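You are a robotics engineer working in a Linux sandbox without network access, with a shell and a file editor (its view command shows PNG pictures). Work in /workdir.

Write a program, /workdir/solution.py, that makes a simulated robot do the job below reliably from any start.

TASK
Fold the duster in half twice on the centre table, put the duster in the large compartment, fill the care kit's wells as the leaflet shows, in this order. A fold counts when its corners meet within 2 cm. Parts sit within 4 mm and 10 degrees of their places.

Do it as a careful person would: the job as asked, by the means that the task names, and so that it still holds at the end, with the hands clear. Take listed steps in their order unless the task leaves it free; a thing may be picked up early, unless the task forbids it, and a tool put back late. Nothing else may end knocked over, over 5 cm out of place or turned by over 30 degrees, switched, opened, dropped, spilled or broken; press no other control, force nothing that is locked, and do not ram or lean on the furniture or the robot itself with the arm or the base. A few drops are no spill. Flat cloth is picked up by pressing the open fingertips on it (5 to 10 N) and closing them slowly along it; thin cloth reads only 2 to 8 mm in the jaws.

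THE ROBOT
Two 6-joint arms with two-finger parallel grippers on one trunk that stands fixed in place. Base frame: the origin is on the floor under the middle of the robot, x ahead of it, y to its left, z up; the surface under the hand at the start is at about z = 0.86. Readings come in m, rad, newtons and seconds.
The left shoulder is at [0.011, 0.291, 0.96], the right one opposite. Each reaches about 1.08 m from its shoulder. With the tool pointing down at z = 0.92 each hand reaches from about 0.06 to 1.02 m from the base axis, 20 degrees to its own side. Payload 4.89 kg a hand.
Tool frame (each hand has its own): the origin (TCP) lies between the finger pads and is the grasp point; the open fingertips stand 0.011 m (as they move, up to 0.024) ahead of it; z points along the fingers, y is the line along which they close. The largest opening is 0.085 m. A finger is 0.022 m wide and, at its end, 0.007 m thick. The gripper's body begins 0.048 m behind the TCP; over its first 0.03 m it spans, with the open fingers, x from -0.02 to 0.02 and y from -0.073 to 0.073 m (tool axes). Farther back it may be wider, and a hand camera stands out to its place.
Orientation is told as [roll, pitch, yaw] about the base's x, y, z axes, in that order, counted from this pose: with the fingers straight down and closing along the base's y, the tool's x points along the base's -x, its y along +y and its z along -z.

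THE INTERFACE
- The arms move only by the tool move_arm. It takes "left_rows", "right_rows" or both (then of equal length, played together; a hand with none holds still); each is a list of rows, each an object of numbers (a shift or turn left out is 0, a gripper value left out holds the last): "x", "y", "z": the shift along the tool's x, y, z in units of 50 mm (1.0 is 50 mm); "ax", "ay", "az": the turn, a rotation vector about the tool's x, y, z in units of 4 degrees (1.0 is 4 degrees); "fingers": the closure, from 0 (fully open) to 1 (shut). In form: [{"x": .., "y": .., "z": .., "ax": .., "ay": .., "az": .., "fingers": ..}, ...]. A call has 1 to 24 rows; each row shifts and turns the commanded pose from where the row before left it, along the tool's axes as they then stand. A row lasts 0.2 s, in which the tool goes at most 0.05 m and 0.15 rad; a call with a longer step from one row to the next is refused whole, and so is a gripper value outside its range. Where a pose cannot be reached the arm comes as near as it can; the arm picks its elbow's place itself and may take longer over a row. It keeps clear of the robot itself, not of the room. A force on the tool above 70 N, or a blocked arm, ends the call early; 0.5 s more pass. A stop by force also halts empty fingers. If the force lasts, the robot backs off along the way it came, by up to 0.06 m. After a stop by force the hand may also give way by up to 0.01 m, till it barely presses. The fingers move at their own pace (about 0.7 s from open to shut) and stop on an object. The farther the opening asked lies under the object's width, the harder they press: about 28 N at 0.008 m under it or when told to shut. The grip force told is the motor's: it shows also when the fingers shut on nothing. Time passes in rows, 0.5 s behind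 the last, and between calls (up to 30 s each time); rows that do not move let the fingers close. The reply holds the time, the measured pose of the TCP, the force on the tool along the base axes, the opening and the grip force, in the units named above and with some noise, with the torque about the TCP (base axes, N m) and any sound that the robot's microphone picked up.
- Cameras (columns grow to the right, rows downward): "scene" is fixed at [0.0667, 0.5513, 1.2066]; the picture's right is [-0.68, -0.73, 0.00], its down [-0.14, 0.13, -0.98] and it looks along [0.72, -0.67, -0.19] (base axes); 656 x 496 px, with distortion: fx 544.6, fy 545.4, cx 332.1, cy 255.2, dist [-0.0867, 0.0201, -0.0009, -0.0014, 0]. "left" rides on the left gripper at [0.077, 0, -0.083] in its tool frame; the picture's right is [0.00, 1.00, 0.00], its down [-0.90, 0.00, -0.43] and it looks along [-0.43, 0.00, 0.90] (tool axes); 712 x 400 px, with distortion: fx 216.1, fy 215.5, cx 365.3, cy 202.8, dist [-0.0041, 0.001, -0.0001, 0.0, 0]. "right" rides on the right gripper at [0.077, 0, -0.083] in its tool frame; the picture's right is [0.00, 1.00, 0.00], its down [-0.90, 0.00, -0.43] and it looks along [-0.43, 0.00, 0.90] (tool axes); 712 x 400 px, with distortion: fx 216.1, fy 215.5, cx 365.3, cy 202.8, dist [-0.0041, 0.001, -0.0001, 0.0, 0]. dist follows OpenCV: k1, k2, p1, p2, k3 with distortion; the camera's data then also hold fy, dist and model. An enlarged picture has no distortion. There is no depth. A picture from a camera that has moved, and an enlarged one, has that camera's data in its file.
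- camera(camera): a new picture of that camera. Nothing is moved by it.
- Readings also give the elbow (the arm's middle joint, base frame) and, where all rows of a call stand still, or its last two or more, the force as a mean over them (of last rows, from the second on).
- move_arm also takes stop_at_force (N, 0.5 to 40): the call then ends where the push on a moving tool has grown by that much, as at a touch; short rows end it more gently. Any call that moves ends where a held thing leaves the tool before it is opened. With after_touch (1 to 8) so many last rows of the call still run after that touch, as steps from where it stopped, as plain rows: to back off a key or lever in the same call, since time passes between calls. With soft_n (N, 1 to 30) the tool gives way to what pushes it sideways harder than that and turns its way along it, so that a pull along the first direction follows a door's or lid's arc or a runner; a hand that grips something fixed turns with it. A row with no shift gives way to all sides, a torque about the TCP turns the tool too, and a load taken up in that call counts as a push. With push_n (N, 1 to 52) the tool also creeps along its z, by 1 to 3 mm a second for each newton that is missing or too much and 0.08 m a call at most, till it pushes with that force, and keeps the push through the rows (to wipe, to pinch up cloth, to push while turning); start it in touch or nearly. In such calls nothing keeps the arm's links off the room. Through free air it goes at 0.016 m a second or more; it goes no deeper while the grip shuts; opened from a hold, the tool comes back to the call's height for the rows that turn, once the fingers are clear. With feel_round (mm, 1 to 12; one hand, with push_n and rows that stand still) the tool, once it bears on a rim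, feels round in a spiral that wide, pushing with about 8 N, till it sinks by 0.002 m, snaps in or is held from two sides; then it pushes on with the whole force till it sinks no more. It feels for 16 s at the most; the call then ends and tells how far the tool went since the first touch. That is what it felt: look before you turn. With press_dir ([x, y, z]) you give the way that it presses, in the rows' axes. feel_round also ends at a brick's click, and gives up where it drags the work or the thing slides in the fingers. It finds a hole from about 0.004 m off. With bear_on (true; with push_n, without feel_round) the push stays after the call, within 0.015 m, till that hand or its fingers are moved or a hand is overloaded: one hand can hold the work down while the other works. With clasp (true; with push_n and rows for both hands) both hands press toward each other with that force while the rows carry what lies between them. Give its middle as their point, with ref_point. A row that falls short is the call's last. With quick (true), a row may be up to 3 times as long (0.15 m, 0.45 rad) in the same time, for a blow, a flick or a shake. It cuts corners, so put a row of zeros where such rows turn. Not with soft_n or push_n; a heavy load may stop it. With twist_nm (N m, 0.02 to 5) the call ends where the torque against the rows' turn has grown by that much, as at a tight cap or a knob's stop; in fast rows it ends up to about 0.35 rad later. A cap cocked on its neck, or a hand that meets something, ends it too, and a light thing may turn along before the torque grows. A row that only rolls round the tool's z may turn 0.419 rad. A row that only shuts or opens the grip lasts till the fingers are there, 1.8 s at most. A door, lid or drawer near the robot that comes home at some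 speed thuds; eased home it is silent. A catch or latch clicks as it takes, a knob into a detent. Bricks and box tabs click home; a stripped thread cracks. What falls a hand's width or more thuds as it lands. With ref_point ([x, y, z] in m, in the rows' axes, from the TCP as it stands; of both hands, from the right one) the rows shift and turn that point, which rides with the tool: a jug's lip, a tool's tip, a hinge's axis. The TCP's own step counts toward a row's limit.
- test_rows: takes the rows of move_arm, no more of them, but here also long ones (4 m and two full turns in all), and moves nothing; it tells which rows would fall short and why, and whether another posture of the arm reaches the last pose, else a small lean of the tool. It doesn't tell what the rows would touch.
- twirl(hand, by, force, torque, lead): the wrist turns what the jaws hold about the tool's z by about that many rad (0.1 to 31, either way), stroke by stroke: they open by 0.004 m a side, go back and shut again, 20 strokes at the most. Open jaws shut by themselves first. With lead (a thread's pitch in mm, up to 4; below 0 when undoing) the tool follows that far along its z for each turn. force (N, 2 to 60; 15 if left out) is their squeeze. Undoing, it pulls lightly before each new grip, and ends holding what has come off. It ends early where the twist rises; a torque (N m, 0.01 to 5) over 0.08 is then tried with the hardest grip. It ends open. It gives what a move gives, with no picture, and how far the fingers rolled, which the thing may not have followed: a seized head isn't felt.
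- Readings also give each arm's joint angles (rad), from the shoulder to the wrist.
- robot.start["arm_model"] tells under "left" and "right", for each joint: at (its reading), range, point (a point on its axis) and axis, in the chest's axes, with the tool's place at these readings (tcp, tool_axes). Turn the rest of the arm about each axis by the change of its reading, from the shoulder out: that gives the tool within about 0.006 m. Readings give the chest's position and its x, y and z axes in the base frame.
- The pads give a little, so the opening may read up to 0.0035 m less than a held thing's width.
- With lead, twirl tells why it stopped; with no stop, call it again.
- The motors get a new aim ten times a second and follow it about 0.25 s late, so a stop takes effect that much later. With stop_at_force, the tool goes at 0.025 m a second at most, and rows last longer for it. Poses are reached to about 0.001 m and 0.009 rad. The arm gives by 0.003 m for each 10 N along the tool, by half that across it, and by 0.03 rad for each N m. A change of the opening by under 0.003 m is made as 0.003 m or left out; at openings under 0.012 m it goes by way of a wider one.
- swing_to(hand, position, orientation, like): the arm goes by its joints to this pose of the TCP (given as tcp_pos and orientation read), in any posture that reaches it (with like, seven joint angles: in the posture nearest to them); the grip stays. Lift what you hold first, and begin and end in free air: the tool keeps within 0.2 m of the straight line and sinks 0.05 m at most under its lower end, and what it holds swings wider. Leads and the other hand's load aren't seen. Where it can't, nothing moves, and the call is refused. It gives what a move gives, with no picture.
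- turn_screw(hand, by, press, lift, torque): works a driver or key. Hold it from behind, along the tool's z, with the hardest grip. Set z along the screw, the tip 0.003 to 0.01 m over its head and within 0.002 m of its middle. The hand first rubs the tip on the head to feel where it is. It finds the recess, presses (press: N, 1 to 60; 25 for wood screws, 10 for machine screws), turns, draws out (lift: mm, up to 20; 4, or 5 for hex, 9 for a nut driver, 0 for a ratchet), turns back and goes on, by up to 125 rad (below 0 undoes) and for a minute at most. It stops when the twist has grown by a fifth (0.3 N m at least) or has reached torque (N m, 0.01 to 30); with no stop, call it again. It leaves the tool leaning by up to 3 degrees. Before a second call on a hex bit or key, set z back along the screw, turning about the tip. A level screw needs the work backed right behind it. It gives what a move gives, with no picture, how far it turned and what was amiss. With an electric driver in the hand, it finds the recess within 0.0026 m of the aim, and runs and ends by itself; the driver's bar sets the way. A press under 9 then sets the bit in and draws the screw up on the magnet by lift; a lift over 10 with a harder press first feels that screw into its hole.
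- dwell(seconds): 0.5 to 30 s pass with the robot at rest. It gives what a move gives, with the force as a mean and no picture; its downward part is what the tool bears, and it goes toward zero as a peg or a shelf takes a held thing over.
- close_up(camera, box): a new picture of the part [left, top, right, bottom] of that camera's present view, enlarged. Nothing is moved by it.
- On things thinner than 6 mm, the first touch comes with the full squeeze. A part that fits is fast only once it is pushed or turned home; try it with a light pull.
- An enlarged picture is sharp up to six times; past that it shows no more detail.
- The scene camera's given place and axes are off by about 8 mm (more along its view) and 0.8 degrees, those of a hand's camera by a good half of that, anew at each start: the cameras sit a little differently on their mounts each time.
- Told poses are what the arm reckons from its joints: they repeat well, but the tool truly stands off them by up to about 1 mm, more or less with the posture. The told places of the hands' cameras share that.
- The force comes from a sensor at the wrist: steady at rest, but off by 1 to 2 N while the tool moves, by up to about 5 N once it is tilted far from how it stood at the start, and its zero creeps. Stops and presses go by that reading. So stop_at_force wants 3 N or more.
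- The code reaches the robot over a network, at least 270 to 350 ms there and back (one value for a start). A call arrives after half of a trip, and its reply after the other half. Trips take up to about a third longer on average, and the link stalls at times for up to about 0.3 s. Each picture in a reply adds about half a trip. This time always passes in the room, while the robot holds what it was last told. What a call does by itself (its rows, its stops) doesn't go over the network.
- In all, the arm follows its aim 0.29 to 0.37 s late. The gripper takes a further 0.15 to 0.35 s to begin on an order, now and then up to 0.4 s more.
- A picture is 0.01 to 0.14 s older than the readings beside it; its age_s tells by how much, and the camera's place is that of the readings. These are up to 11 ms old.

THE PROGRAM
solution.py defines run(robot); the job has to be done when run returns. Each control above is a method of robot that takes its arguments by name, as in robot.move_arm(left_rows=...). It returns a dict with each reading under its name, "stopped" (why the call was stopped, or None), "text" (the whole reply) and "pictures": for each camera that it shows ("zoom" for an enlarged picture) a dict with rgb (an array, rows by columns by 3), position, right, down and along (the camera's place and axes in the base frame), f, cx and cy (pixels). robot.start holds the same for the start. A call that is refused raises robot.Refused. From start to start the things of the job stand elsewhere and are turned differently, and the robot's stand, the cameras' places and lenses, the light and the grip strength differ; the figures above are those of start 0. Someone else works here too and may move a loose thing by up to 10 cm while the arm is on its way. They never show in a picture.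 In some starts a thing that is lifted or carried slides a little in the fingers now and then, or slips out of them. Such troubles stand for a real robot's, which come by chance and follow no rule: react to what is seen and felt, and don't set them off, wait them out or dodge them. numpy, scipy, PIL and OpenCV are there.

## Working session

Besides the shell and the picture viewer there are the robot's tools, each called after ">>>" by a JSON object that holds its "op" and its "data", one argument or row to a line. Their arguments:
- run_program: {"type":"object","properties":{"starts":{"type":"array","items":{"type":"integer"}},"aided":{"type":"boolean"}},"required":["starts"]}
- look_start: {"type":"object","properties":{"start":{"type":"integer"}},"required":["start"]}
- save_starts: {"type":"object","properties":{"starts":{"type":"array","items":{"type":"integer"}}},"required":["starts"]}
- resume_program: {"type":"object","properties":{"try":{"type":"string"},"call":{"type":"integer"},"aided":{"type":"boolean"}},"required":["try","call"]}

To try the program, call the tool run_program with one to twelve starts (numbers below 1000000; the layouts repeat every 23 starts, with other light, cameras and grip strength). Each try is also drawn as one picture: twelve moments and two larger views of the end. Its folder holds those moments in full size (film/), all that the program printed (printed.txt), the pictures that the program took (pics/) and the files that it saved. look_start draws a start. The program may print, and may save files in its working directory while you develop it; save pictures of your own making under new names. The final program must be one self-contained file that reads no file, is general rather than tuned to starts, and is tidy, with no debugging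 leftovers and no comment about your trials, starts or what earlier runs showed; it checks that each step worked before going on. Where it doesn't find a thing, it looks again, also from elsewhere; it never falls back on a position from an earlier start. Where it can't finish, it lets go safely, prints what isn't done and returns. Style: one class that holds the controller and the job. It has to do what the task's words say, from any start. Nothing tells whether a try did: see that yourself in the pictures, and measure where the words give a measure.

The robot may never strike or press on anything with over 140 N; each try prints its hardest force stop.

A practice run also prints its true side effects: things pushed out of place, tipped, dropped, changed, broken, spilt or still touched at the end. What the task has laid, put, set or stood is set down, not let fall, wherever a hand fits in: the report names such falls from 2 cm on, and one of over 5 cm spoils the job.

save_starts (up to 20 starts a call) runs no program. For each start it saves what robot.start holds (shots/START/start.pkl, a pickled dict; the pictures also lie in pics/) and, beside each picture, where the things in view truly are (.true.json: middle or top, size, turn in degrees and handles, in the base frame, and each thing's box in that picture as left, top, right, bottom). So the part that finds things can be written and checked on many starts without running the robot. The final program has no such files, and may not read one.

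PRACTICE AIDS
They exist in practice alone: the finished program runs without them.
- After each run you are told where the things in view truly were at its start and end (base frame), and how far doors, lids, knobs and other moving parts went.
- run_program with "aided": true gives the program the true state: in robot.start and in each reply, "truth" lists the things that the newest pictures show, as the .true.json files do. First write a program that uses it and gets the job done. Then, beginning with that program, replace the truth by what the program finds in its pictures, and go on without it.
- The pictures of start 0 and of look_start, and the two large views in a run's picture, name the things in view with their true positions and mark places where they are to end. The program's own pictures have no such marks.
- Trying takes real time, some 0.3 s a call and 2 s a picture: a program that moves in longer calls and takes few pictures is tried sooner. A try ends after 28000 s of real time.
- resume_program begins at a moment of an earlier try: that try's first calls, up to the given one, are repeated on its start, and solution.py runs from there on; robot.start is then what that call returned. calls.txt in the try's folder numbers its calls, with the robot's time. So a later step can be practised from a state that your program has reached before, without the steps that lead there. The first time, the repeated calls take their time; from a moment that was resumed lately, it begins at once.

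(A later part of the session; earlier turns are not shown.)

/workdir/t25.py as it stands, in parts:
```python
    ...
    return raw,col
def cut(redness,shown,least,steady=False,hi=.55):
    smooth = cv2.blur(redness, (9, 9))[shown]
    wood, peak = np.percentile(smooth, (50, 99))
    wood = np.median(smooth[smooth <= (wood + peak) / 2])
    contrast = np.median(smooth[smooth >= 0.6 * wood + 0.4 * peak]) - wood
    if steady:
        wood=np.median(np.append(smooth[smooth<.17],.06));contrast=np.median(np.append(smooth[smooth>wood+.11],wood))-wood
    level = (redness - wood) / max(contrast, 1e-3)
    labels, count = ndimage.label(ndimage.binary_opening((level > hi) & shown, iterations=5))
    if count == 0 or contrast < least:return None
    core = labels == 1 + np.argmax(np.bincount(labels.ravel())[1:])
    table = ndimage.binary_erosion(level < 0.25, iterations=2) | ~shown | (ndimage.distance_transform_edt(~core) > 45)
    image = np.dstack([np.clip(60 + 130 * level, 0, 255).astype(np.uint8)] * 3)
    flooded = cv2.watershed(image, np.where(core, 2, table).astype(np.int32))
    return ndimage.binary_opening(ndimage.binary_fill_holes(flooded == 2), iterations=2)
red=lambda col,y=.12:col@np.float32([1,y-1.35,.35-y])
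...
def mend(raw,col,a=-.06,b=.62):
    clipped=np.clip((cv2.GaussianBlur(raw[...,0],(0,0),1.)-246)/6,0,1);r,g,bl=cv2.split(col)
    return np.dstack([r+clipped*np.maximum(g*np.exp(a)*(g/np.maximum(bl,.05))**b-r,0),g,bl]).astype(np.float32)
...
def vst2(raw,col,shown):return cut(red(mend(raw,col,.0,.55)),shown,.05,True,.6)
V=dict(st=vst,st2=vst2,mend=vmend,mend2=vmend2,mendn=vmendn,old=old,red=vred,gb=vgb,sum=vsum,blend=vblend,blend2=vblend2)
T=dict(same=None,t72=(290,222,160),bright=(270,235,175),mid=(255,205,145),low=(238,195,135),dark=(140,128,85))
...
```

```bash
cd /workdir; sed -n 1,260p src/30_camera.py
```

```text
    # ---- cameras ----

    def view_of(self, hand, picture):
        told = np.column_stack([picture["right"], picture["down"], picture["along"]])
        view = {"hand": hand, "rgb": picture["rgb"], "told": (vec(*picture["position"]), told),
                "focal": vec(picture["f"], picture.get("fy", picture["f"])), "centre": vec(picture["cx"], picture["cy"]),
                "dist": picture.get("dist", np.zeros(5)), "tool": self.pose(hand), "opening": self.width(hand)}
        return self.developed(view)

    @staticmethod
    def mounted(view, mount):
        """A view whose told camera pose is corrected by a shift and a turn in the camera's own axes."""
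        position, axes = view["told"]
        return {**view, "position": position + axes @ mount[:3], "axes": axes @ turn(mount[3:])}

    def developed(self, view):
        """Adds the corrected pose, balanced colours and the mask of what the fingers leave free."""
        view = self.mounted(view, self.mount[view["hand"]])
        white = self.white[view["hand"]]
        colours = cv2.GaussianBlur((view["rgb"] / (170.0 if white is None else white)).astype(np.float32), (0, 0), 0.8)
        hsv = cv2.cvtColor(colours, cv2.COLOR_RGB2HSV)
        hsv[..., 0] = (hsv[..., 0] + 30) % 360 - 30
        free = np.ones(colours.shape[:2], np.float32)
        point, axes = view["tool"]
        tips, links = self.finger_balls(view["opening"]), self.hand_balls(view["opening"])[:16]
        for balls, side in itertools.product((tips, links), (-1, 1)):
            cloud = (balls[:, None, :3] + (balls[:, None, 3:] + 0.0015) * CORNERS)[side * balls[:, 1] > 0].reshape(-1, 3)
            self.blank(free, view, point + cloud @ axes.T)
        return {**view, "colours": colours, "tones": np.log(colours + 0.25), "hsv": hsv, "free": free, "likeness": {}}

    @staticmethod
    def blank(mask, view, cloud):
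        cv2.fillConvexPoly(mask, cv2.convexHull(np.clip(project(view, cloud), -5000, 5000).astype(np.int32)), 0)

    def picture(self, hand):
        return self.view_of(hand, self.call("camera", camera=hand)["pictures"][hand])

    def close_up(self, hand, points):
        """An enlarged view of the space that the given points span."""
        lens = self.robot.start["pictures"][hand]
        point, axes = self.pose(hand)
        now = self.mounted({"told": (point + axes @ CAMERA_MOUNT, axes @ CAMERA_AXES), "focal": lens["f"],
                            "centre": vec(lens["cx"], lens["cy"]), "dist": np.zeros(5)}, self.mount[hand])
        pixels = project(now, np.reshape(points, (-1, 3)))
        size = vec(*lens["rgb"].shape[1::-1])
        half = np.minimum(np.maximum(np.ptp(pixels, axis=0) / 2, size / 12), size / 2)
        middle = np.clip((pixels.min(0) + pixels.max(0)) / 2, half, size - half)
        box = [int(round(edge)) for edge in (*(middle - half), *(middle + half))]
        return self.view_of(hand, self.call("close_up", camera=hand, box=box)["pictures"]["zoom"])

    def viewpoint(self, hand, target, distance, axes=TOOL_DOWN, alone=False):
        """A free pose, leant as little as can be from the given axes, that has the target in clear sight."""
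        leant, _ = self.leanings(axes)
        for further in (0.0, 0.04, 0.08, 0.14):
            points = target - leant @ ((distance + further) * CLEAR_SIGHT + CAMERA_MOUNT)
            good = self.reachable(hand, points, leant, STRETCH - 0.005)
            good &= self.clearance(hand, points, leant, FULL_OPENING) > 0.02
            good &= alone | (self.apart_from_other(hand, points, leant) > 0.02)
            if good.any():
                return points[np.argmax(good)], leant[np.argmax(good)]
        raise Trouble("no place to look from")

    def look(self, hand, target, distance, extent, axes=TOOL_DOWN):
        """Brings a camera to bear on a box (half sizes: extent) around the target and returns the view."""
        self.travel({hand: self.viewpoint(hand, target, distance, axes)}, FULL_OPENING if self.load[hand] is None else None)
        self.call("dwell", seconds=0.5)
        return self.close_up(hand, target + extent * CORNERS)

    # ---- finding the case ----

    def well(self, name):
        return placed(self.case, vec(*PARTS[name]["well"], CASE_FLOOR))

    def plate_middle(self):
        return placed(self.case, vec(0, (PLATE_AREA[2] + PLATE_AREA[3]) / 2, PLATE))

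    def spot_case(self, view):
        """How well the dark case on its light board can be matched in a wide view, and its place and turn there."""
        step, area, half = 0.002, (0.35, 1.3, -0.9, 0.5), 0.23
        pixels = project(view, grid(area, step, RIM - 0.003))
        plan, shown = sample(view["tones"][..., 2], pixels), sample(view["free"], pixels) > 0.99
        plan[~shown] = plan[shown].mean()
        cells = grid((-half, half + step / 2, -half, half + step / 2), step, 0)
        best = -1.0, None
        for angle in np.radians(np.arange(-42, 43, 3)):
            local = cells @ turn(angle * UP)
            dark = inside(local, CASE_AREA) - 0.5 * inside(local, PLATE_AREA)
            used = inside(local, CASE_AREA, 0.025) & ~inside(local, COMPARTMENT_AREA, -0.018)
            for name, part in PARTS.items():
                beside = np.linalg.norm(local[..., :2] - part["well"], axis=-1) - part["shape"][0][0]
                dark[beside < WELL_PLAY] = 1.0
                used &= (beside > 0.015) | (name not in self.seated)
            pattern = ((dark[used].mean() - dark) * used).astype(np.float32)
            weight = (used / used.sum()).astype(np.float32)
            spread = cv2.matchTemplate(plan ** 2, weight, cv2.TM_CCORR) - cv2.matchTemplate(plan, weight, cv2.TM_CCORR) ** 2
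            fit = cv2.matchTemplate(plan, pattern, cv2.TM_CCORR) / (used.sum() * pattern[used].std() * np.sqrt(spread + 0.003))
            row, column = np.unravel_index(np.argmax(fit), fit.shape)
            if fit[row, column] > best[0]:
                best = fit[row, column], vec(area[0] + half + row * step, area[2] + half + column * step, angle)
        return best

    def plate_edges(self, eye):
        """Points on the free wells' rims and the plate's border as seen from an eye, the ways onto the plate, and weights."""
        ring = np.array([heading(angle) for angle in np.arange(32) * np.pi / 16])
        pieces = [(vec(*part["well"], PLATE) + (part["shape"][0][0] + WELL_PLAY) * ring, ring, np.ones(len(ring)))
                  for name, part in PARTS.items() if name not in self.seated]
        near, far, right, left = PLATE_AREA
        corners = np.array([(near, right, PLATE), (far, right, PLATE), (far, left, PLATE), (near, left, PLATE)])
        for start, end in zip(corners, np.roll(corners, -1, 0)):
            inward = np.cross(UP, unit(end - start))
            line = np.linspace(start, end, 22)[1:-1] + (RIM - PLATE) * UP * ((eye - start) @ inward < 0)
            pieces.append((line, np.tile(inward, (len(line), 1)), np.full(len(line), 0.25)))
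        return [np.concatenate(column) for column in zip(*pieces)]

    def fit_case(self, views, case, mount=None, reaches=(0.005, 0.002, 0.001), play=0.1):
        """Fits the case, and a camera's mount if one is given, to the plate's edges; also tells the share that fits."""
        guess = np.concatenate([case, [] if mount is None else mount])
        doubt = vec(play, play, 6 * play, *[0.015] * 3, *[0.025] * 3)[:len(guess)]

        def shown(view, values, points):
            return project(view if mount is None else self.mounted(view, values[3:]), placed(values, points))

        def misses(values):
            return np.concatenate([weights * np.sum((shown(view, values, points) - edges) * normals, -1)
                                   for view, points, edges, normals, weights in seen] + [(values - guess) / doubt])

        values, masks = guess, [self.unhidden(view) for view in views]
        for reach in reaches:
            seen, count = [], 0
            for view, mask in zip(views, masks):
                points, inward, weights = self.plate_edges(in_frame(values, view["position"]))
                pixels = shown(view, values, points)
                normals = unit(shown(view, values, points + 1e-4 * np.cross(inward, UP)) - pixels)[:, ::-1] * vec(-1, 1)
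                normals *= np.sign(np.sum(normals * (shown(view, values, points + 1e-4 * inward) - pixels), -1))[:, None]
                span = max(2.0, reach * pixels_per_metre(view, placed(values, points.mean(0))))
                edges, steepness = nearest_edges(view["tones"][..., 1], pixels, normals, span)
                visible = sample(mask, pixels[None])[0] > 0.99
                good = visible & (steepness > 0.015)
                seen.append((view, points[good], edges[good], normals[good], weights[good]))
                count += visible.sum()
            values = least_squares(misses, values, loss="cauchy", f_scale=0.7, x_scale=0.001).x
        gaps = misses(values)[:-len(guess)] / np.concatenate([weights for *_, weights in seen])
        return values, np.sum(np.abs(gaps) < 2.0) / max(count, 16)

    def fit_mount(self, hand, views, play):
        """Finds how a hand's camera is mounted from its views of the wells; returns the pose of the case that goes with it."""
        fits = [self.fit_case(views, self.case, np.zeros(6), (*np.geomspace(reach, 0.001, 6), 0.001), play) for reach in (0.008, 0.014, 0.02)]
        values, fit = max(fits, key=lambda fit: fit[1])
        log("mount", hand, vec(*[f[1] for f in fits]), values[3:] * 1000, values[:3] * 1000)
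        if fit < 0.75:
            raise Trouble("the wells could not be measured")
        self.mount[hand] = values[3:]
        return values[:3]

    def set_case(self, case):
        """Takes a new pose of the case, and of the parts that sit in it."""
        self.case = case
        self.fixtures["case"] = [box_on(case, CASE_AREA, TABLE, RIM), box_on(case, PLATE_AREA, PLATE, 2.0),
                                 box_on(case, COMPARTMENT_AREA, CASE_FLOOR + self.lining, 2.0)]
        for name in self.seated:
            self.parts[name] = {"foot": self.well(name), "axis": UP, "mark": 1.0}

    def balance(self, view):
        """Takes the grey board's colour beside the case as that camera's white."""
        local = grid(widened(CASE_AREA, 0.045), 0.004, BOARD)
        pixels = project(view, placed(self.case, local[~inside(local, CASE_AREA, 0.015) & (local[..., 0] < 0)]))[None]
        self.white[view["hand"]] = np.median(sample(view["rgb"], pixels)[sample(view["free"], pixels) > 0.99], 0)

    def find_board(self, view):
        step = 0.002
        self.bench = self.case
        cells = grid(widened(CASE_AREA, 0.2), step, BOARD)
        grey = np.clip(2 - sample(view["hsv"][..., 1], project(view, placed(self.bench, cells))) / 0.07, -1, 1)
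        grey[inside(cells, CASE_AREA, 0.02)] = 0
        cover = ndimage.uniform_filter(grey, np.round(BOARD_SIZE / step).astype(int), mode="constant", cval=-1)
        x, y, _ = cells.reshape(-1, 3)[np.argmax(cover + 2 * inside(cells, (0, 0, 0, 0), 0.06))] - step / 2
        self.board = widened((x, x, y, y), *BOARD_SIZE / 2)
        self.fixtures["board"] = [box_on(self.bench, self.board, TABLE, BOARD)]

    def look_for_case(self):
        """Finds the case from high above and returns the view that shows it."""
        last = [] if self.case is None else [self.case + vec(-0.03, 0, 0)]
        for place in last + [(0.76, -0.2), (0.85, 0.0), (0.8, -0.45)]:
            wide = self.look("right", at_height(place, TABLE), 0.45, vec(0.25, 0.4 if last else 0.5, 0))
            fit, case = self.spot_case(wide)
            log("spot", fit, case)
            if fit > 0.51:
                if self.case is None or np.abs((case - self.case) * vec(1, 1, 0.15)).max() > 0.007:
                    self.set_case(self.fit_case([wide], case)[0])
                return wide
        raise Trouble("the care kit was not found")

    def find_case(self):
        """Finds the case and its board, and with its wells finds how the right hand's camera is mounted."""
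        self.fixtures["unseen"] = [UNSEEN]
        wide = self.look_for_case()
        views = [self.look("right", self.plate_middle(), distance, vec(0.11, 0.07, 0),
                           turn(vec(roll, pitch, 0)) @ turn(yaw * UP) @ TOOL_DOWN)
                 for yaw, pitch, roll, distance in ((1.4, 0, 0.3, 0.25), (0.6, 0.35, -0.25, 0.33), (0, -0.35, 0, 0.23),
                                                    (-1.4, 0, -0.3, 0.25), (0, 0.15, 0, 0.23))]
        self.set_case(self.fit_mount("right", views + [wide], 0.1))
        self.balance(self.developed(wide))
        self.find_board(self.developed(wide))

    def support(self, points, margin=0.0):
        """The height of the surface under points."""
        local = in_frame(self.case, points)
        return np.select([inside(local, PLATE_AREA), inside(local, CASE_AREA),
                          inside(in_frame(self.bench, points), self.board, margin)],
                         [PLATE, CASE_FLOOR + self.lining, BOARD], TABLE)

    # ---- finding the parts ----

    @staticmethod
    def length(name):
        return PARTS[name]["shape"][-1][2]

    def middle(self, name):
        return self.parts[name]["foot"] + self.parts[name]["axis"] * self.length(name) / 2

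    def unhidden(self, view, name=None):
        """The mask of the pixels that neither the fingers nor the other parts cover, nor, for a black part, the case's walls."""
        mask = view["free"].copy()
        if name and PARTS[name]["shape"][0][3] == "black":
            near, far, right, left = CASE_AREA
            for wall in ((near, near, right, left), (far, far, right, left), (near, far, right, right), (near, far, left, left),
                         (near, far, PLATE_AREA[3], COMPARTMENT_AREA[2])):
                centre, axes, half = box_on(self.case, widened(wall, 0.002), BOARD, RIM)
                self.blank(mask, view, centre + (half * CORNERS) @ axes.T)
        if self.grip:
            self.blank(mask, view, view["tool"][0] + self.load["right"][:-8, :3] @ view["tool"][1].T)
        distances = {other: np.linalg.norm(self.middle(other) - view["position"]) for other in self.parts}
        for other, part in self.parts.items():
            if other != name and part["mark"] > 0 and distances[other] < distances.get(name, 9) + 0.01:
                for radius, low, high, _ in PARTS[other]["shape"]:
                    low = PLATE - CASE_FLOOR if other in self.seated and low == 0 else low - 0.001
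                    self.blank(mask, view, outline(view, part["foot"][None], part["axis"][None],
                                                   (radius + 0.001, low, high + 0.001))[0][0])
        return mask

    def outlines(self, name, view, foot, axis, count=8):
        """The colour and the outline of each of a part's cylinders; what is sunk into the plate has no share."""
        shape = PARTS[name]["shape"]
        for index, cylinder in enumerate(shape):
            points, pixels, normals, share = outline(view, foot, axis, cylinder, count, *shape[index + 1:])
            sunk = (points[..., 2] < PLATE - 0.002) & inside(in_frame(self.case, foot), PLATE_AREA)[:, None]
            yield cylinder[3], points, pixels, normals, share * ~sunk

    def evidence(self, name, views, masks, foot, axis, gap):
        """For arrays of poses: how well the visible outline shows the part's colour against another, and how much is visible."""
        total = seen = 0.0
        for view, mask in zip(views, masks):
            span = (gap * pixels_per_metre(view, foot + axis * self.length(name) / 2))[:, None, None]
            for index, (colour, _, pixels, normals, share) in enumerate(self.outlines(name, view, foot, axis)):
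                within, without = pixels - span * normals, pixels + span * normals
                step = np.linalg.norm(sample(view["tones"], within) - sample(view["tones"], without), axis=-1)
                share = (0.4 if index and colour == "black" else 1.0) * share * sample(mask, within)
                tint = sample(likeness(view, colour), within)
                total += np.sum(share * tint * np.minimum(step / COLOURS[colour][3], 1), -1)
                seen += share.sum(-1)
```

```bash
cd /workdir; sed -n 260,460p src/30_camera.py
```

```text
                seen += share.sum(-1)
        return total / np.maximum(seen, min(0.3 + 0.3 * len(views), 1.2)), seen

    def fit_part(self, name, views, foot, axis, play, masks=None):
        """Moves a part's rough pose within its play (shifts, turns) till its outline lies on edges; marks it from 0 to 1.

        Each picture may shift a little as well, as the arm's readings are not exact.
        """
        masks = masks or [self.unhidden(view, name) for view in views]
        half = self.length(name) / 2
        start = foot + half * axis
        scales = [pixels_per_metre(view, start) for view in views]
        values = np.zeros(5 + 2 * len(views))

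        def posed(values):
            shifted = [{**view, "centre": view["centre"] + 0.0007 * scale * shift}
                       for view, scale, shift in zip(views, scales, values[5:].reshape(-1, 2))]
            return start + values[:3] @ play[0], turn(values[3:5] @ play[1]), shifted

        def gaps(values):
            centre, turned, shifted = posed(values)
            return np.concatenate([np.sum((project(shifted[index], centre + local @ turned.T) - edges) * normals, -1) / scales[index]
                                   for index, local, edges, normals in seen])

        for reach in (0.005, 0.003, 0.002, 0.001):
            centre, turned, shifted = posed(values)
            seen, columns = [], []
            for index, (view, mask, scale) in enumerate(zip(shifted, masks, scales)):
                for colour, (points,), (pixels,), (normals,), (share,) in self.outlines(
                        name, view, (centre - half * turned @ axis)[None], (turned @ axis)[None], 16):
                    rough = 0.0007 * (colour == "bristle")
                    edges, steepness = nearest_edges(view["tones"], pixels, normals, max(1.5, (reach + rough) * scale),
                                                     likeness(view, colour), 0.0012 * scale)
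                    tint = sample(likeness(view, colour), (edges - 0.0012 * scale * normals)[None])[0]
                    seen.append((index, (points - centre) @ turned, edges, normals))
                    columns.append([share * (sample(mask, pixels[None])[0] > 0.99), 0 * share + rough,
                                    np.minimum(steepness / (0.2 * COLOURS[colour][3]), 1) * (0.5 + 0.5 * tint)])
            shares, roughness, trusts = np.hstack(columns)
            for _ in range(3):
                now = gaps(values)
                slopes = np.stack([gaps(values + 1e-3 * step) - now for step in np.eye(len(values))], 1) / 1e-3
                weights = shares * trusts / (1 + (now / (0.3 * reach + roughness)) ** 2) / 0.0001 ** 2
                values = values - np.linalg.solve(slopes.T * weights @ slopes + np.eye(len(values)),
                                                  slopes.T * weights @ now + values)
        centre, turned, shifted = posed(values)
        foot, axis = centre - half * turned @ axis, turned @ axis
        fitting = np.sum(shares * trusts * (np.abs(gaps(values)) < 0.0007 + roughness)) / max(shares.sum(), 0.6)
        shown, visible = self.evidence(name, shifted, masks, foot[None], axis[None], 0.0015)
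        return {"foot": foot, "axis": axis, "mark": np.sqrt(shown[0] * fitting), "visible": visible[0]}

    def best_fits(self, name, views, masks, foot, axis, play, count):
        """Fits the most promising few of many rough poses."""
        marks = self.evidence(name, views, masks, foot, axis, 0.0025)[0]
        radius, _, body, _ = PARTS[name]["shape"][0]
        others = [other for other, part in self.parts.items() if other == name or part["mark"] == 0]
        for height in (0.3 * body, 0.7 * body):
            marks[self.distance(foot + height * axis, [*others, *self.fixtures]) < radius - 0.004] = 0
        for _ in range(count):
            best = np.argmax(marks)
            if marks[best] > 0.15:
                yield self.fit_part(name, views, foot[best], axis[best], play(axis[best]), masks)
            marks[(np.linalg.norm(foot - foot[best], axis=1) < 0.012) & (axis @ axis[best] > 0.95)] = 0

    def search(self, name, views, places, askew):
        """The best pose of a part near any of the given places (standing, lying or, if asked, askew) and its close rivals."""
        radius, _, body, colour = PARTS[name]["shape"][0]
        half = self.length(name) / 2
        masks = [self.unhidden(view, name) for view in views]
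        floor = places + (self.support(places) - places[:, 2])[:, None] * UP
        lures = []
        for view, mask in zip(views, masks):
            busy = np.linalg.norm(cv2.morphologyEx(view["tones"], cv2.MORPH_GRADIENT, np.ones((3, 3))), axis=-1)
            lure = (likeness(view, colour) * mask * (0.1 + np.minimum(2 * busy / COLOURS[colour][3], 1) ** 2)).astype(np.float32)
            size = radius * view["focal"][0] / max(view["position"][2] - PLATE, 0.1)
            lures.append(cv2.GaussianBlur(lure, (0, 0), size) - 0.7 * cv2.GaussianBlur(lure, (0, 0), 2.5 * size))

        def tilted(tilt, count, around=2 * np.pi):
            return [np.cos(tilt) * UP + np.sin(tilt) * heading(angle) for angle in np.arange(count) * around / count]

        ends = len(PARTS[name]["shape"])
        postures = [([UP] + tilted(0.38, 4 if half < radius else 0), half, 700), (tilted(np.pi / 2, 10 * ends, np.pi * ends), radius, 700)]
        if askew:
            postures += [(tilted(tilt, 14), body / 2 * np.cos(tilt) + radius * np.sin(tilt) - 0.005, 300) for tilt in (0.4, 0.8, 1.2)]
        found = []
        for axes, rise, count in postures:
            middles = floor + rise * UP
            lure = np.max([sample(image, project(view, middles)[:, None])[:, 0] for view, image in zip(views, lures)], 0)
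            middles = middles[np.argsort(-lure)[:count]]
            axis = np.repeat(axes, len(middles), 0)
            foot = np.tile(middles, (len(axes), 1)) - axis * (half if rise == half else body / 2)
            found += self.best_fits(name, views, masks, foot, axis, lambda rough: freedom(rough, 0.01 if askew else 0.003, 0.15),
                                    4 if count > 300 else 2)
        rivals = []
        for part in sorted(found, key=lambda part: -part["mark"]):
            apart = all(np.linalg.norm(part["foot"] - other["foot"] + half * (part["axis"] - other["axis"])) > 0.02 for other in rivals)
            if apart and part["mark"] > max([0.7 * SURE] + [other["mark"] - 0.15 for other in rivals]):
                rivals.append(part)
        return rivals[:3]

    def top_first(self, name, views, part):
        """Turns a lying part's pose end for end if its seam, or else its place beside the board, says so."""
        foot, axis, length = part["foot"], part["axis"], self.length(name)
        if len(PARTS[name]["shape"]) > 1:
            return part
        vote = 10 * axis[2] if abs(axis[2]) > 0.5 else 0.02 * np.sign(axis @ (foot - at_height(self.bench, foot[2])))
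        for view in views if PARTS[name]["seam"] and abs(axis[2]) <= 0.5 else ():
            near = unit(np.cross(axis, np.cross(view["position"] - foot, axis)))
            band = PARTS[name]["shape"][0][0] * turn(np.linspace(-0.9, 0.9, 15)[:, None] * axis) @ near
            for sign, height in ((1, SEAM * length), (-1, (1 - SEAM) * length)):
                pixels = project(view, foot + (height + np.arange(-0.0035, 0.0036, 0.00025))[:, None, None] * axis + band)
                if sample(view["free"], pixels).min() > 0.99:
                    tones = sample(view["tones"], pixels)
                    line = np.median(np.linalg.norm(2 * tones[5:-5] - tones[:-10] - tones[10:], axis=-1), 1)
                    vote += sign * line.max()
        return part if vote > 0 else {**part, "foot": foot + length * axis, "axis": -axis}

    def levelled(self, name, views, part):
        """A fitted pose made exact if the part plainly stands or lies on a level surface, else None."""
        radius, _, body, _ = PARTS[name]["shape"][0]
        foot, axis = part["foot"], part["axis"]
        under = self.support(foot + np.outer([0.005, body - 0.005], axis))
        if axis[2] > np.cos(0.2):
            top = foot + axis * self.length(name)
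            foot, axis = at_height(top, self.support(top, radius / 2)), UP
        elif abs(axis[2]) < 0.3 and under[0] == under[1]:
            foot, axis = at_height(foot, under[0] + radius), unit(at_height(axis, 0))
        else:
            return None
        level = self.fit_part(name, views, foot, axis, freedom(axis))
        in_case = inside(in_frame(self.case, foot), CASE_AREA, 0.01)
        return level if level["mark"] > part["mark"] - 0.15 and not in_case else None

    def inspect(self, name, guess):
        """Measures a part's doubtful pose from close by and from three sides."""
        half = self.length(name) / 2
        middle = guess["foot"] + half * guess["axis"]
        views = [self.look("right", middle, 0.23, half + 0.025, turn(lean) @ turn(yaw * UP) @ TOOL_DOWN)
                 for yaw, lean in ((1.2, vec(0.3, 0, 0)), (0, vec(0, -0.3, 0)), (-1.2, vec(-0.3, 0, 0)))]
        places = at_height(middle, 0) + grid(widened((0, 0, 0, 0), 0.025), 0.002, 0).reshape(-1, 3)
        fits = [self.fit_part(name, views, guess["foot"], guess["axis"], freedom(guess["axis"], 0.02, 0.3)),
                *self.search(name, views, places, True)]
        part = self.top_first(name, views, max(fits, key=lambda part: part["mark"]))
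        log("inspected", name, guess["mark"], part["mark"], self.err(name, part))
        return self.levelled(name, views, part) or part

    def sits(self, name, views):
        """Whether views show a part standing in its well; two views also tell it from one that stands on the rim."""
        well = self.well(name)
        part = self.fit_part(name, views, well, UP, freedom(UP))
        raised = self.fit_part(name, views, at_height(well, PLATE), UP, freedom(UP))["mark"] if len(views) > 1 else 0.0
        log("sits", name, len(views), part["mark"], raised, (part["foot"] - well) * 1000)
        least, play = (LIKELY, 0.003 + 0.002 * len(views)) if name in self.seated else (0.75 * SURE, 0.0045)
        return part["mark"] > max(least, raised - 0.03) and np.linalg.norm(part["foot"] - well) < play

    def check_case(self):
        """Finds the case anew and sees which parts sit in their wells; returns the views of the plate."""
        self.look_for_case()
        views = [self.look("right", self.plate_middle() + 0.02 * UP, 0.28, vec(0.13, 0.1, 0.02), turn(vec(roll, 0.1, 0)) @ TOOL_DOWN)
                 for roll in (0.4, -0.4)]
        if len(self.seated) < 6:
            self.set_case(self.fit_case(views, self.case)[0])
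        for _ in range(2 * (len(self.seated) > 3)):
            shifts = [self.fit_part(name, views, self.well(name), UP, freedom(UP))["foot"] - self.well(name) for name in self.seated]
            self.set_case(self.case + at_height(np.median(shifts, 0), 0))
        self.seated = {name for name in PARTS if self.sits(name, views)}
        self.set_case(self.case)
        return views

    def survey(self):
        """Looks for all parts: in front of the case first, then farther round for those that are missing."""
        self.fixtures["unseen"] = [UNSEEN]
        views, doubts = self.check_case() if self.parts else [], {}
        wanted = sorted(set(PARTS) - self.seated, key=lambda name: list(COLOURS).index(PARTS[name]["shape"][0][3]))
        for name in set(wanted) & set(self.parts):
            self.parts[name]["mark"] = 0.0
        near, _, right, left = self.board
        for x, ys in ((near + 0.05, (right + 0.03, (right + left) / 2, left)), (near + 0.2, (left, 0, right - 0.05)),
                      (near + 0.12, (right - 0.12, -0.1, 0.1, left + 0.15))):
            if not wanted:
                break
            views += [self.look("right", placed(self.bench, vec(x, y, PLATE)), 0.31, vec(0.12, 0.19, 0)) for y in ys]
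            places = placed(self.bench, grid((near - 0.06, x + 0.13, min(ys) - 0.18, max(ys) + 0.16), 0.004, 0).reshape(-1, 3))
            for name in list(wanted):
                rivals = self.search(name, views, places, len(views) > 5)
                log("search", name, len(views), vec(0, *[r["mark"] for r in rivals]), self.err(name, rivals[0]) if rivals else "")
                if rivals:
                    level = self.levelled(name, views, self.top_first(name, views, rivals[0]))
                    self.parts[name] = level or rivals[0]
                    doubts[name] = [] if level and len(rivals) == 1 else rivals
                    if rivals[0]["mark"] > (SURE if PARTS[name]["shape"][0][3] not in ("black", "white") else 0.55):
                        wanted.remove(name)
        for name, rivals in doubts.items():
            if rivals:
                self.parts[name] = max((self.inspect(name, rival) for rival in rivals), key=lambda part: part["mark"])
        del self.fixtures["unseen"]
```

```bash
cd /workdir; cat src/40_parts.py
```

```text
    # ---- handling the parts ----

    def grips(self, name):
        """Ways to hold a part, cheapest first: (cost, lean from its axis, its foot and its axis in the tool frame)."""
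        radius, _, body, _ = PARTS[name]["shape"][0]
        tip, length = tip_ahead(2 * radius), self.length(name)
        heights = np.arange(0.0005, length, 0.001)
        options = []
        for lean, height, beyond in itertools.product(np.radians([0, 10, 20, 30, 38, 45, 52, 64, 75, 90, 105]),
                                                      np.arange(0.01, body - 0.005, 0.004), (0.0, 0.005, 0.01)):
            for side in (1, -1) if lean else (1,):
                axis = vec(side * np.sin(lean), 0, -np.cos(lean))
                foot = vec(0, 0, tip - beyond) - height * axis
                x, _, z = (foot + heights[:, None] * axis).T
                held = heights[(np.abs(x) < 0.0105) & (z < tip) & (z > tip - 0.037) & (heights < body)]
                fouls = (np.abs(x) < 0.02 + radius) & (z - radius * np.sin(lean) < tip - np.where(heights < body, 0.04, 0.056))
                if len(held) >= 10 and not fouls.any() and (beyond == 0 or lean > 0.6):
                    cost = 0.06 * max(22 - len(held), 0) + 15 * abs(held.mean() - 0.45 * length)
                    options.append((cost + (2 * lean if lean < 0.6 else abs(lean - (0.8 if lean < 1 else 1.57))), lean, foot, axis))
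        return sorted(options, key=lambda option: option[0])

    @staticmethod
    def holds(grip, foot, axis, spins):
        """Tool poses, one for each spin about its axis, that hold a part at the given pose in the given grip."""
        first = unit(np.cross(UP if abs(axis[2]) < 0.95 else vec(1, 0, 0), axis))
        closing = turn(np.outer(spins, axis)) @ first
        world = tool_axes(np.broadcast_to(axis, closing.shape), closing)
        axes = world @ tool_axes(grip[3], vec(0, 1, 0)).T
        return foot - axes @ grip[2], axes

    def take_as_held(self, name, part):
        """Notes how a part at a pose lies in the right hand, and points round it, and under it, to keep clear of things."""
        point, axes = self.pose("right")
        foot, axis = (part["foot"] - point) @ axes * vec(1, 0, 1), unit(part["axis"] @ axes * vec(1, 0, 1))
        self.grip = 0.0, np.arccos(-axis[2]), foot, axis
        ring = turn(np.outer(np.arange(8) * np.pi / 4, axis)) @ vec(0, 1, 0)
        points = np.vstack([foot + height * axis + 1.08 * radius * ring for radius, low, high, _ in PARTS[name]["shape"]
                            for height in np.linspace(low, high, 3)])
        points = np.vstack([points, points[:8] - SAG * UP @ axes])
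        self.load["right"] = np.column_stack([points, np.zeros(len(points))])

    def held_pose(self):
        point, axes = self.pose("right")
        return {"foot": point + axes @ self.grip[2], "axis": axes @ self.grip[3], "mark": 1.0}

    def best_hold(self, name, grip, foot, axis, spare, at_well=False):
        """The cost and the spin of the best way to stand at a part's pose, with the fingers so much wider than it."""
        spins = np.arange(36) * np.pi / 18 if abs(axis[2]) > 0.2 else vec(0, np.pi)
        points, axes = self.holds(grip, foot, axis, spins)
        opening = 2 * PARTS[name]["shape"][0][0] + spare
        lowest = points[:, 2] + (axes[:, 2] @ self.finger_balls(opening - spare)[:, :3].T).min(1)
        good = (axes[:, 2, 2] < -0.57) & (lowest > TABLE)
        for rise in (0.0, 0.045):
            good &= self.reachable("right", points + rise * UP, axes, STRETCH + 0.004 * (rise > 0))
        if not good.any():
            return np.inf, 0.0
        spins, points, axes = spins[good], points[good], axes[good]
        floor = np.min([self.clearance("right", points, axes, size, list(self.parts), False) for size in (opening, opening - spare)], 0)
        around = np.min([self.clearance("right", points + rise * UP, axes, opening, [name, *self.fixtures], False)
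                         for rise in (0.0, 0.02, 0.045)], 0)
        cost = (3 * np.clip(1 - around / 0.008, 0, 1) + 0.3 * np.clip(1 - floor / 0.003, 0, 1) + 2 * np.abs(axes[:, 2, 1])
                + (0.5 if at_well else 0.2) * (1 + axes[:, 0, 0]) + 0.1 * np.abs(self.skeleton("right", points, axes)["roll"]))
        for failed in self.balked:
            cost += 1.5 * ((np.linalg.norm(points - failed[0], axis=1) < 0.008) & (np.abs(axes - failed[1]).max((1, 2)) < 0.25))
        cost[(around < 0.001) | (floor < 0.0005)] = np.inf
        return cost.min(), spins[np.argmin(cost)]

    def free_spots(self, name, origin, lying):
        """Level places away from the duster's side where a part can be put down, the nearest and roomiest first."""
        near, far, right, left = self.board
        radius = self.length(name) / 2 if lying else PARTS[name]["shape"][0][0]
        local = grid((near + 0.012, far - 0.1, right - 0.14, left - 0.12), 0.012, 0).reshape(-1, 3)
        level = ~inside(local, self.board, radius + 0.02) | inside(local, self.board, -radius - 0.008) & (not lying)
        spots = placed(self.bench, local[level & (local[:, 0] > near + radius)])
        spots = spots[~inside(in_frame(self.case, spots), CASE_AREA, radius + 0.012)]
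        spots[:, 2] = self.support(spots)
        room = np.minimum(self.distance(spots + 0.015 * UP, [name, *self.fixtures]) - radius, 0.05)
        cost = np.linalg.norm(spots - origin, axis=1) - 12 * room
        chosen = []
        for index in np.argsort(cost):
            if room[index] > 0.02 and all(np.linalg.norm(spots[index] - other) > 0.05 for other in chosen):
                chosen.append(spots[index])
        return chosen[:5]

    def plan_move(self, name, to_well):
        """How to take a part nearer to its well: straight in, else stood up, else laid with its top toward the robot; or None."""
        radius = PARTS[name]["shape"][0][0]
        part = self.held_pose() if self.grip else self.parts[name]
        toward = -heading(self.bench[2])
        beds = [spot + radius * UP - toward * self.length(name) / 2 for spot in self.free_spots(name, part["foot"], True)]
        for at_well, least, most, feet, axis in ((True, 0.0, 0.6, [self.well(name)] if to_well else [], UP),
                                                 (False, 0.0, 1.0, self.free_spots(name, part["foot"], False), UP),
                                                 (False, 0.6, 2.5, beds, toward)):
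            best = {"cost": np.inf}
            for grip in [self.grip] if self.grip else self.grips(name):
                if feet and grip[0] < best["cost"] and least <= grip[1] < most:
                    taking, spin = (0.0, 0.0) if self.grip else self.best_hold(name, grip, part["foot"], part["axis"], TAKING_ROOM)
                    for rank, foot in enumerate(feet if grip[0] + taking < best["cost"] else ()):
                        putting, end_spin = self.best_hold(name, grip, foot, axis, LEAVING_ROOM, at_well)
                        cost = grip[0] + taking + putting + 0.2 * rank
                        if cost < best["cost"]:
                            best = {"cost": cost, "grip": grip, "spin": spin, "at_well": at_well,
                                    "foot": foot, "axis": axis, "end_spin": end_spin}
            if best["cost"] < np.inf:
                return best
        return None

    def hold_pose(self, grip, part, spin):
        points, axes = self.holds(grip, part["foot"], part["axis"], [spin])
        return points[0], axes[0]

    def hover(self, pose, opening):
        """The lowest pose straight above the given one that is well clear of everything."""
        points = pose[0] + np.outer(np.arange(0.015, 0.16, 0.005), UP)
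        axes = np.broadcast_to(pose[1], (len(points), 3, 3))
        free = self.clearance("right", points, axes, opening) > 0.013
        if self.load["right"] is None:
            free &= self.clearance("right", points, axes, 0.01) > 0.013
        return self.within_reach("right", points[min(len(free) - np.argmin(free[::-1]), len(free) - 1) if not free.all() else 0], pose[1])

    def seen_again(self, name, view):
        """A resting part's pose fitted anew in one view."""
        return self.fit_part(name, [view], self.parts[name]["foot"], self.parts[name]["axis"], freedom(self.parts[name]["axis"]))

    def all_in_place(self, view, target):
        """Whether the loose parts round the target are still where they were last seen, as far as a view shows."""
        for name, known in self.parts.items():
            if name not in self.seated | {target} and known["mark"] > 0 and np.linalg.norm(self.middle(name) - self.middle(target)) < 0.16:
                part = self.seen_again(name, view)
                if part["visible"] > 0.7 and part["mark"] < 0.8 * LIKELY:
                    log("moved?", name, part["mark"], part["visible"], self.err(name, known))
                    return False
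        return True

    def make_room(self, name):
        """Gets a lying part away from what keeps the fingers off its sides: lifted by its ends if the jaws span them, else rolled."""
        foot, axis, length = self.parts[name]["foot"], self.parts[name]["axis"], self.length(name)
        radius, _, body, _ = PARTS[name]["shape"][0]
        if abs(axis[2]) > 0.5:
            raise Trouble("the " + name + " is hemmed in")
        line = foot + np.outer([0, 0.5, 1], length * axis) + 0.006 * UP
        aside = max((way * unit(np.cross(axis, UP)) for way in (-1, 1)), key=lambda aside: self.distance(line + 0.025 * aside, [name]).min())
        spanned = length + TAKING_ROOM <= FULL_OPENING + 0.001
        opening = min(length + TAKING_ROOM, FULL_OPENING) * spanned
        tip = foot + (length / 2 * axis + 0.004 * aside - 0.002 * UP if spanned else body / 2 * axis - 0.007 * aside + (radius - 0.005) * UP)
        leant = np.concatenate([self.leanings(tool_axes(-UP, way * axis), 0.6)[0] for way in (-1, 1)])
        points = tip - tip_ahead(opening) * leant[..., 2]
        good = self.clearance("right", points, leant, opening, [name, "case", "board", "table"]) > 0.002
        good &= self.reachable("right", points, leant) & self.reachable("right", points + 0.04 * (aside + UP), leant)
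        if not good.any():
            raise Trouble("the " + name + " is hemmed in")
        cost = leant[:, 2, 2] - 3 * np.abs(leant[..., 1] @ axis) + 0.01 * np.abs(self.skeleton("right", points, leant)["roll"])
        point, axes = (options[good][np.argmin(cost[good])] for options in (points, leant))
        log("ROOM", name, spanned, aside, axes[:, 2])
        self.travel({"right": (point + 0.04 * UP, axes)}, opening)
        self.move([{"right": (point, axes)}], 0.005, stop_at_force=3)
        if spanned:
            self.stay(["right"], 4, np.linspace(length + 0.006, length - 0.009, 4))
            self.move([{"right": (point + by, axes)} for by in (0.016 * UP, 0.016 * UP + 0.04 * aside)], 0.006)
            self.shift(["right"], -0.02 * UP, step=0.003, stop_at_force=3)
            self.stay(["right"], 4, np.linspace(length, opening, 4))
        else:
            self.shift(["right"], 0.034 * aside, step=0.003, push_n=3)
        self.shift(["right"], 0.04 * UP, step=0.01)

    def approach(self, name, to_well):
        """Brings the hand over a part, confirms by sight where it is, and returns the plan for moving it."""
        doubted = None
        for _ in range(4):
            if self.parts.get(name, {"mark": 0})["mark"] == 0:
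                self.survey()
                if name in self.seated:
                    return None
                if self.parts.get(name, {"mark": 0})["mark"] == 0:
                    raise Trouble("the " + name + " was not found")
            plan, before = self.plan_move(name, to_well), self.parts[name]
            confirmed = doubted is not None and np.linalg.norm(doubted - before["foot"]) < 0.005
            if plan is None:
                log("noway", name, confirmed, self.err(name, before))
                if confirmed:
                    self.make_room(name)
                doubted, before["mark"] = before["foot"], 0.0
                continue
            self.travel({"right": self.hover(self.hold_pose(plan["grip"], before, plan["spin"]), FULL_OPENING)}, FULL_OPENING)
            undisturbed = doubted is not None or self.all_in_place(self.picture("right"), name)
            part = self.seen_again(name, self.close_up("right", self.middle(name) + (self.length(name) / 2 + 0.015) * CORNERS))
            moved = np.linalg.norm(part["foot"] - before["foot"])
            log("approach", name, plan["at_well"], plan["cost"], "lean", plan["grip"][1], undisturbed, part["mark"], moved, self.err(name, part))
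            if undisturbed and part["mark"] > (LIKELY if moved < 0.004 else SURE):
                self.parts[name] = part
                if moved < 0.004:
                    return plan
            elif confirmed:
                return plan
            else:
                doubted, before["mark"] = before["foot"], 0.0
        raise Trouble("the " + name + " could not be seen clearly")

    def gripping(self, name):
        return abs(self.width("right") - 2 * PARTS[name]["shape"][0][0] + 0.001) < 0.0045

    def steer(self, offset, goal):
        """Shifts the right hand sideways till the readings put a point of the tool frame over the goal."""
        for _ in range(3):
            point, axes = self.pose("right")
            miss = at_height(goal - point - axes @ offset, 0)
            if np.linalg.norm(miss) < 0.0003:
                break
            self.shift(["right"], miss)

    def take(self, name, plan):
        """Grips a resting part as planned. A pose in which that fails is kept in mind, to be shunned."""
        point, axes = self.hold_pose(plan["grip"], self.parts[name], plan["spin"])
        self.balked.append((point, axes))
        width = 2 * PARTS[name]["shape"][0][0]
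        self.move([{"right": (self.hover((point, axes), width + TAKING_ROOM)[0], axes)}], opening=width + TAKING_ROOM)
        stop = self.move([{"right": (point, axes)}], 0.006, stop_at_force=6)
        if stop and np.linalg.norm(self.pose("right")[0] - point) > 0.004:
            raise Trouble("the fingers met something above the " + name)
        self.steer(plan["grip"][2], self.parts[name]["foot"])
        self.stay(["right"], 3, np.linspace(width + 0.006, width - 0.01, 3))
        self.call("dwell", seconds=0.5)
        if not self.gripping(name):
            raise Trouble("the " + name + " is not in the fingers")
        self.balked.pop()
        self.take_as_held(name, self.parts.pop(name))

    def skimming(self, ways):
        """Row poses through waypoints, each as low as is clear of things, and how far the held part is over the ground."""
        points, axes = self.trace([{"right": pose} for pose in ways], CARRY_STEP, 0.09)["right"]
        points, axes = np.vstack([self.aim["right"][0], points]), np.concatenate([[self.aim["right"][1]], axes])
        points[:, 2] = 0
        centres, radii = self.balls("right", points, axes, self.width("right"))
        rungs = np.arange(1.09, 0.875, -0.005)
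        free = np.array([(self.distance(centres + rung * UP) - radii).min(-1) > 0.007 for rung in rungs])
        lowest = rungs[np.maximum(np.argmin(free, 0) - 1, 0)]
        rows = np.arange(len(points))
        points[:, 2] = np.max(lowest - 0.01 * np.maximum(np.abs(rows[:, None] - rows) - 1, 0), 1)
        bottom = points[:, 2] + (axes[:, 2] @ self.load["right"][:, :3].T).min(1)
        return points, axes, bottom - self.support(points)

    def carry(self, name, goal):
        """Takes the held part to a pose gently and low, and as far as can be over the case, whose walls would stop a roll."""
        middle = self.grip[2] + self.grip[3] * self.length(name) / 2
        near, far, right, left = widened(CASE_AREA, -0.045)

        def over_case(pose, aside):
            local = np.clip(in_frame(self.case, pose[0] + pose[1] @ middle) + vec(0, aside, 0), (near, right, 0), (far, left, 2))
            return placed(self.case, local) - pose[1] @ middle, pose[1]

        best = np.inf, None
        for ways in [[over_case(self.aim["right"], aside), over_case(goal, 0), goal] for aside in (0, -0.07, 0.07)] + [[goal]]:
            points, axes, fall = self.skimming(ways)
            exposed = ~inside(in_frame(self.case, points + axes @ middle), CASE_AREA, -0.015)
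            turning = np.linalg.norm(np.gradient(axes @ self.grip[3], axis=0), axis=1) > 0.02
            risk = np.sum((fall + 0.02) * (1 + exposed * (2 + 3 * turning)))
            if risk < best[0] and self.reachable("right", points, axes, STRETCH + 0.008).all():
                best = risk, (points, axes)
        if best[1] is None:
            return self.travel({"right": goal}, step=CARRY_STEP)
        stop = (self.move([{"right": (best[1][0][0], best[1][1][0])}], CARRY_STEP) or self.play({"right": best[1]})
                or self.move([{"right": goal}], CARRY_STEP))
        if stop:
            raise Trouble("the arm was stopped: " + stop)

    def track_case(self, view):
        """Measures the case anew from close by, so that the arm's own small errors drop out; tells whether it could."""
        case, fit = self.fit_case([view], self.case, reaches=(0.004, 0.002, 0.001), play=0.004)
        log("sight", fit, (placed(case, vec(0, -0.1, 0)) - placed(self.case, vec(0, -0.1, 0)))[:2] * 1000)
        if fit > 0.45:
            self.set_case(case)
        return fit > 0.45

    def case_was_moved(self):
        """Whether the right hand, from where it is, sees the case elsewhere than it was thought; takes the new pose if so."""
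        view = self.picture("right")
        fit = self.fit_case([view], self.case, play=0.004)[1]
        log("watch", fit)
        if fit > 0.6:
            return False
        case, better = self.fit_case([view], self.spot_case(view)[1], reaches=(0.008, 0.005, 0.002, 0.001))
        log("regain", better, case - self.case)
        moved = better > max(fit + 0.1, 0.45) and 0.004 < np.linalg.norm((case - self.case) * vec(1, 1, 0.15)) < 0.15
        if moved:
            self.set_case(case)
        return moved

    def lower(self, goal):
        """Lowers the held part till it touches; returns how far above its goal its foot should then be."""
        down = self.held_pose()["foot"][2] - goal[2] + 0.008
        self.shift(["right"], -down * UP, step=0.004, stop_at_force=4)
        log("lower", (self.held_pose()["foot"] - goal) * 1000, vec(*self.state["right_contact_force"]))
        return self.held_pose()["foot"][2] - goal[2]

    def set_down(self, plan):
        """Brings the held part down on its goal, feeling for the well if it meets the rim; returns how far it stays short."""
        goal = plan["foot"]
        point, axes = self.hold_pose(self.grip, plan, plan["end_spin"])
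        self.move([{"right": (at_height(point, self.aim["right"][0][2]), axes)}], CARRY_STEP)
        over = goal[2] + (0.023 if plan["at_well"] else 0.01)
        if self.shift(["right"], min(over - self.held_pose()["foot"][2], 0) * UP, step=0.005, stop_at_force=4):
            return self.held_pose()["foot"][2] - goal[2]
        self.steer(self.grip[2], goal)
        short = self.lower(goal)
        if plan["at_well"] and 0.008 < short < PLATE - CASE_FLOOR + 0.006:
            self.stay(["right"], 3, push_n=5, feel_round=4, press_dir=(-UP @ self.aim["right"][1]).tolist())
            log("feel", (self.held_pose()["foot"] - goal) * 1000)
            if self.held_pose()["foot"][2] < goal[2] + short - 0.0015:
                short = self.lower(goal)
        return short

    def put(self, name, plan):
        """Carries the held part to its goal. One that has slid in the fingers is stood on a free spot, to be taken anew."""
        sighted = True
        for _ in range(3):
            self.carry(name, self.hover(self.hold_pose(self.grip, plan, plan["end_spin"]), self.width("right")))
            if self.gripping(name) and plan["at_well"]:
                sighted = self.track_case(self.close_up("right", plan["foot"] + vec(-0.01, 0, 0.015) + vec(0.06, 0.08, 0) * CORNERS))
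                plan["foot"] = self.well(name)
                log("inhand", name, self.err(name, self.held_pose()))
            short = self.set_down(plan) if self.gripping(name) and (sighted or not plan["at_well"]) else np.inf
            if not self.gripping(name):
                break
            if short < (0.008 if plan["at_well"] else 0.04):
                self.let_go(name, {"foot": plan["foot"], "axis": plan["axis"], "mark": float(sighted)})
                return plan["at_well"]
            if short < np.inf:
                held = self.held_pose()
                self.take_as_held(name, {**held, "foot": at_height(held["foot"], min(held["foot"][2], PLATE))})
                self.shift(["right"], 0.02 * UP, step=0.01)
            log("REGRIP", name, short)
            sighted = sighted or self.case_was_moved()
            plan = self.plan_move(name, sighted and short == np.inf)
            if plan is None:
                break
        raise Trouble("the " + name + " could not be put down")

    def let_go(self, name, part):
        opening = 2 * PARTS[name]["shape"][0][0] + LEAVING_ROOM
        self.stay(["right"], 4, np.minimum(opening, np.linspace(opening - 0.006, opening + 0.003, 4)))
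        self.grip = self.load["right"] = None
        self.parts[name] = part
        point, axes = self.aim["right"]
        self.move([{"right": (point + 0.015 * UP, axes)}, {"right": self.hover((point, axes), FULL_OPENING)}], 0.012)

    def check_seat(self, name):
        """Looks whether the part just let go stands in its well."""
        self.stay(["right"], 3, FULL_OPENING)
        view = self.close_up("right", self.middle(name) + vec(0.06, 0.08, 0.04) * CORNERS)
        self.seated.add(name)
        self.track_case(view)
        if not self.sits(name, [view]):
            self.survey()

    def move_part(self, name, to_well):
        """One move of a part toward its well; tells whether it went as planned."""
        try:
            plan = self.approach(name, to_well)
            if plan:
                self.take(name, plan)
                if self.put(name, plan):
                    self.check_seat(name)
            return True
        except Trouble as trouble:
            log("TROUBLE", trouble)
            self.let_all_go()
            self.survey()
            return False

    def shift_neighbour(self, name):
        """Stands the nearest loose part that may be in a part's way somewhere else."""
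        gaps = {other: np.linalg.norm(self.middle(other) - self.middle(name)) for other in self.parts
                if name in self.parts and other not in self.seated | {name}}
        if min(gaps.values(), default=np.inf) < 0.075:
            self.move_part(min(gaps, key=gaps.get), False)

    def fill_wells(self):
        """Seats the parts in the leaflet's order, and goes over them again as long as a last look finds one amiss."""
        patience = dict.fromkeys(PARTS, 14)
        self.survey()
        for _ in range(3):
            for name in PARTS:
                while name not in self.seated and patience[name] > 0:
                    done = self.move_part(name, True)
                    patience[name] -= 1 if done else 3
                    if not done and patience[name] < 9:
                        self.shift_neighbour(name)
            self.survey()
            if all(name in self.seated or patience[name] <= 0 for name in PARTS):
                break
```

```bash
cd /workdir; cp -r src src_v7; python3 - <<'E'
s=open('t25.py').read()
s=s.replace("def cut(redness,shown,least,steady=False,hi=.55):","def cut(redness,shown,least,steady=False,hi=.55,lo=.25,close=0):")
s=s.replace("level < 0.25","level < lo")
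s=s.replace("    return ndimage.binary_opening(ndimage.binary_fill_holes(flooded == 2), iterations=2)","    m=flooded==2\n    if close:m=cv2.morphologyEx(m.astype(np.uint8),cv2.MORPH_CLOSE,cv2.getStructuringElement(cv2.MORPH_ELLIPSE,(close,close)))>0\n    return ndimage.binary_opening(ndimage.binary_fill_holes(m), iterations=2)")
s=s.replace("V=dict(st=vst,","""def mk(a=-.02,b=.55,**k):return lambda raw,col,shown:cut(red(mend(raw,col,a,b)),shown,.05,**{'steady':True,'hi':.6,**k})
V=dict(lo15=mk(lo=.15),lo20=mk(lo=.2),cl=mk(close=13),lo15cl=mk(lo=.17,close=13),hi5=mk(hi=.5,lo=.2),st=vst,""")
open('t25.py','w').write(s)
E
time python3 t25.py st,mend2,lo15,lo20,cl,lo15cl,hi5
```

```text
214 share >5mm / >12mm ['same', 't72', 'bright', 'mid', 'low', 'dark']
f 79 st        0/  0   42/ 13   39/  8   15/  1    0/  0    0/  0
f 79 mend2     0/  0   39/ 13   35/  8   13/  1    0/  0    0/  0
f 79 lo15      0/  0   35/ 10   29/  5   10/  0    0/  0    0/  0
f 79 lo20      0/  0   39/ 10   34/  8   13/  0    0/  0    0/  0
f 79 cl        1/  0   41/ 13   37/  8   15/  1    1/  0    1/  0
f 79 lo15cl    1/  0   37/ 10   30/  8   10/  0    1/  0    1/  0
f 79 hi5       0/  0   34/  9   27/  6    8/  0    0/  0    0/  0
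t 57 st        0/  0   32/  2   37/  2   30/  0    5/  2    0/  0
t 57 mend2     0/  0   39/  5   32/  2   35/  0    4/  0    0/  0
t 57 lo15      0/  0   32/  4   28/  2   23/  0    4/  0    0/  0
t 57 lo20      0/  0   30/  4   32/  2   25/  0    5/  0    0/  0
t 57 cl        2/  0   28/  2   32/  0   28/  0    7/  2    2/  0
t 57 lo15cl    2/  0   26/  2   23/  0   23/  0    7/  0    2/  0
t 57 hi5       0/  0   35/  5   30/  2   23/  0    4/  0    0/  0
h 78 st        9/  6   78/ 63   76/ 51   54/ 32   14/  8    8/  6
h 78 mend2     0/  0   79/ 59   73/ 45   54/ 33    9/  6    0/  0
h 78 lo15      8/  5   78/ 60   69/ 47   50/ 27   14/  6    8/  5
h 78 lo20      6/  5   78/ 63   72/ 49   54/ 32   12/  6    6/  5
h 78 cl        8/  6   78/ 62   73/ 51   54/ 32   14/  8    8/  6
h 78 lo15cl    6/  6   78/ 62   69/ 47   50/ 28   13/  6    6/  6
h 78 hi5       8/  5   78/ 60   74/ 46   50/ 27   10/  6    8/  5
real	2m13.855s
user	4m5.105s
sys	0m2.937s
```

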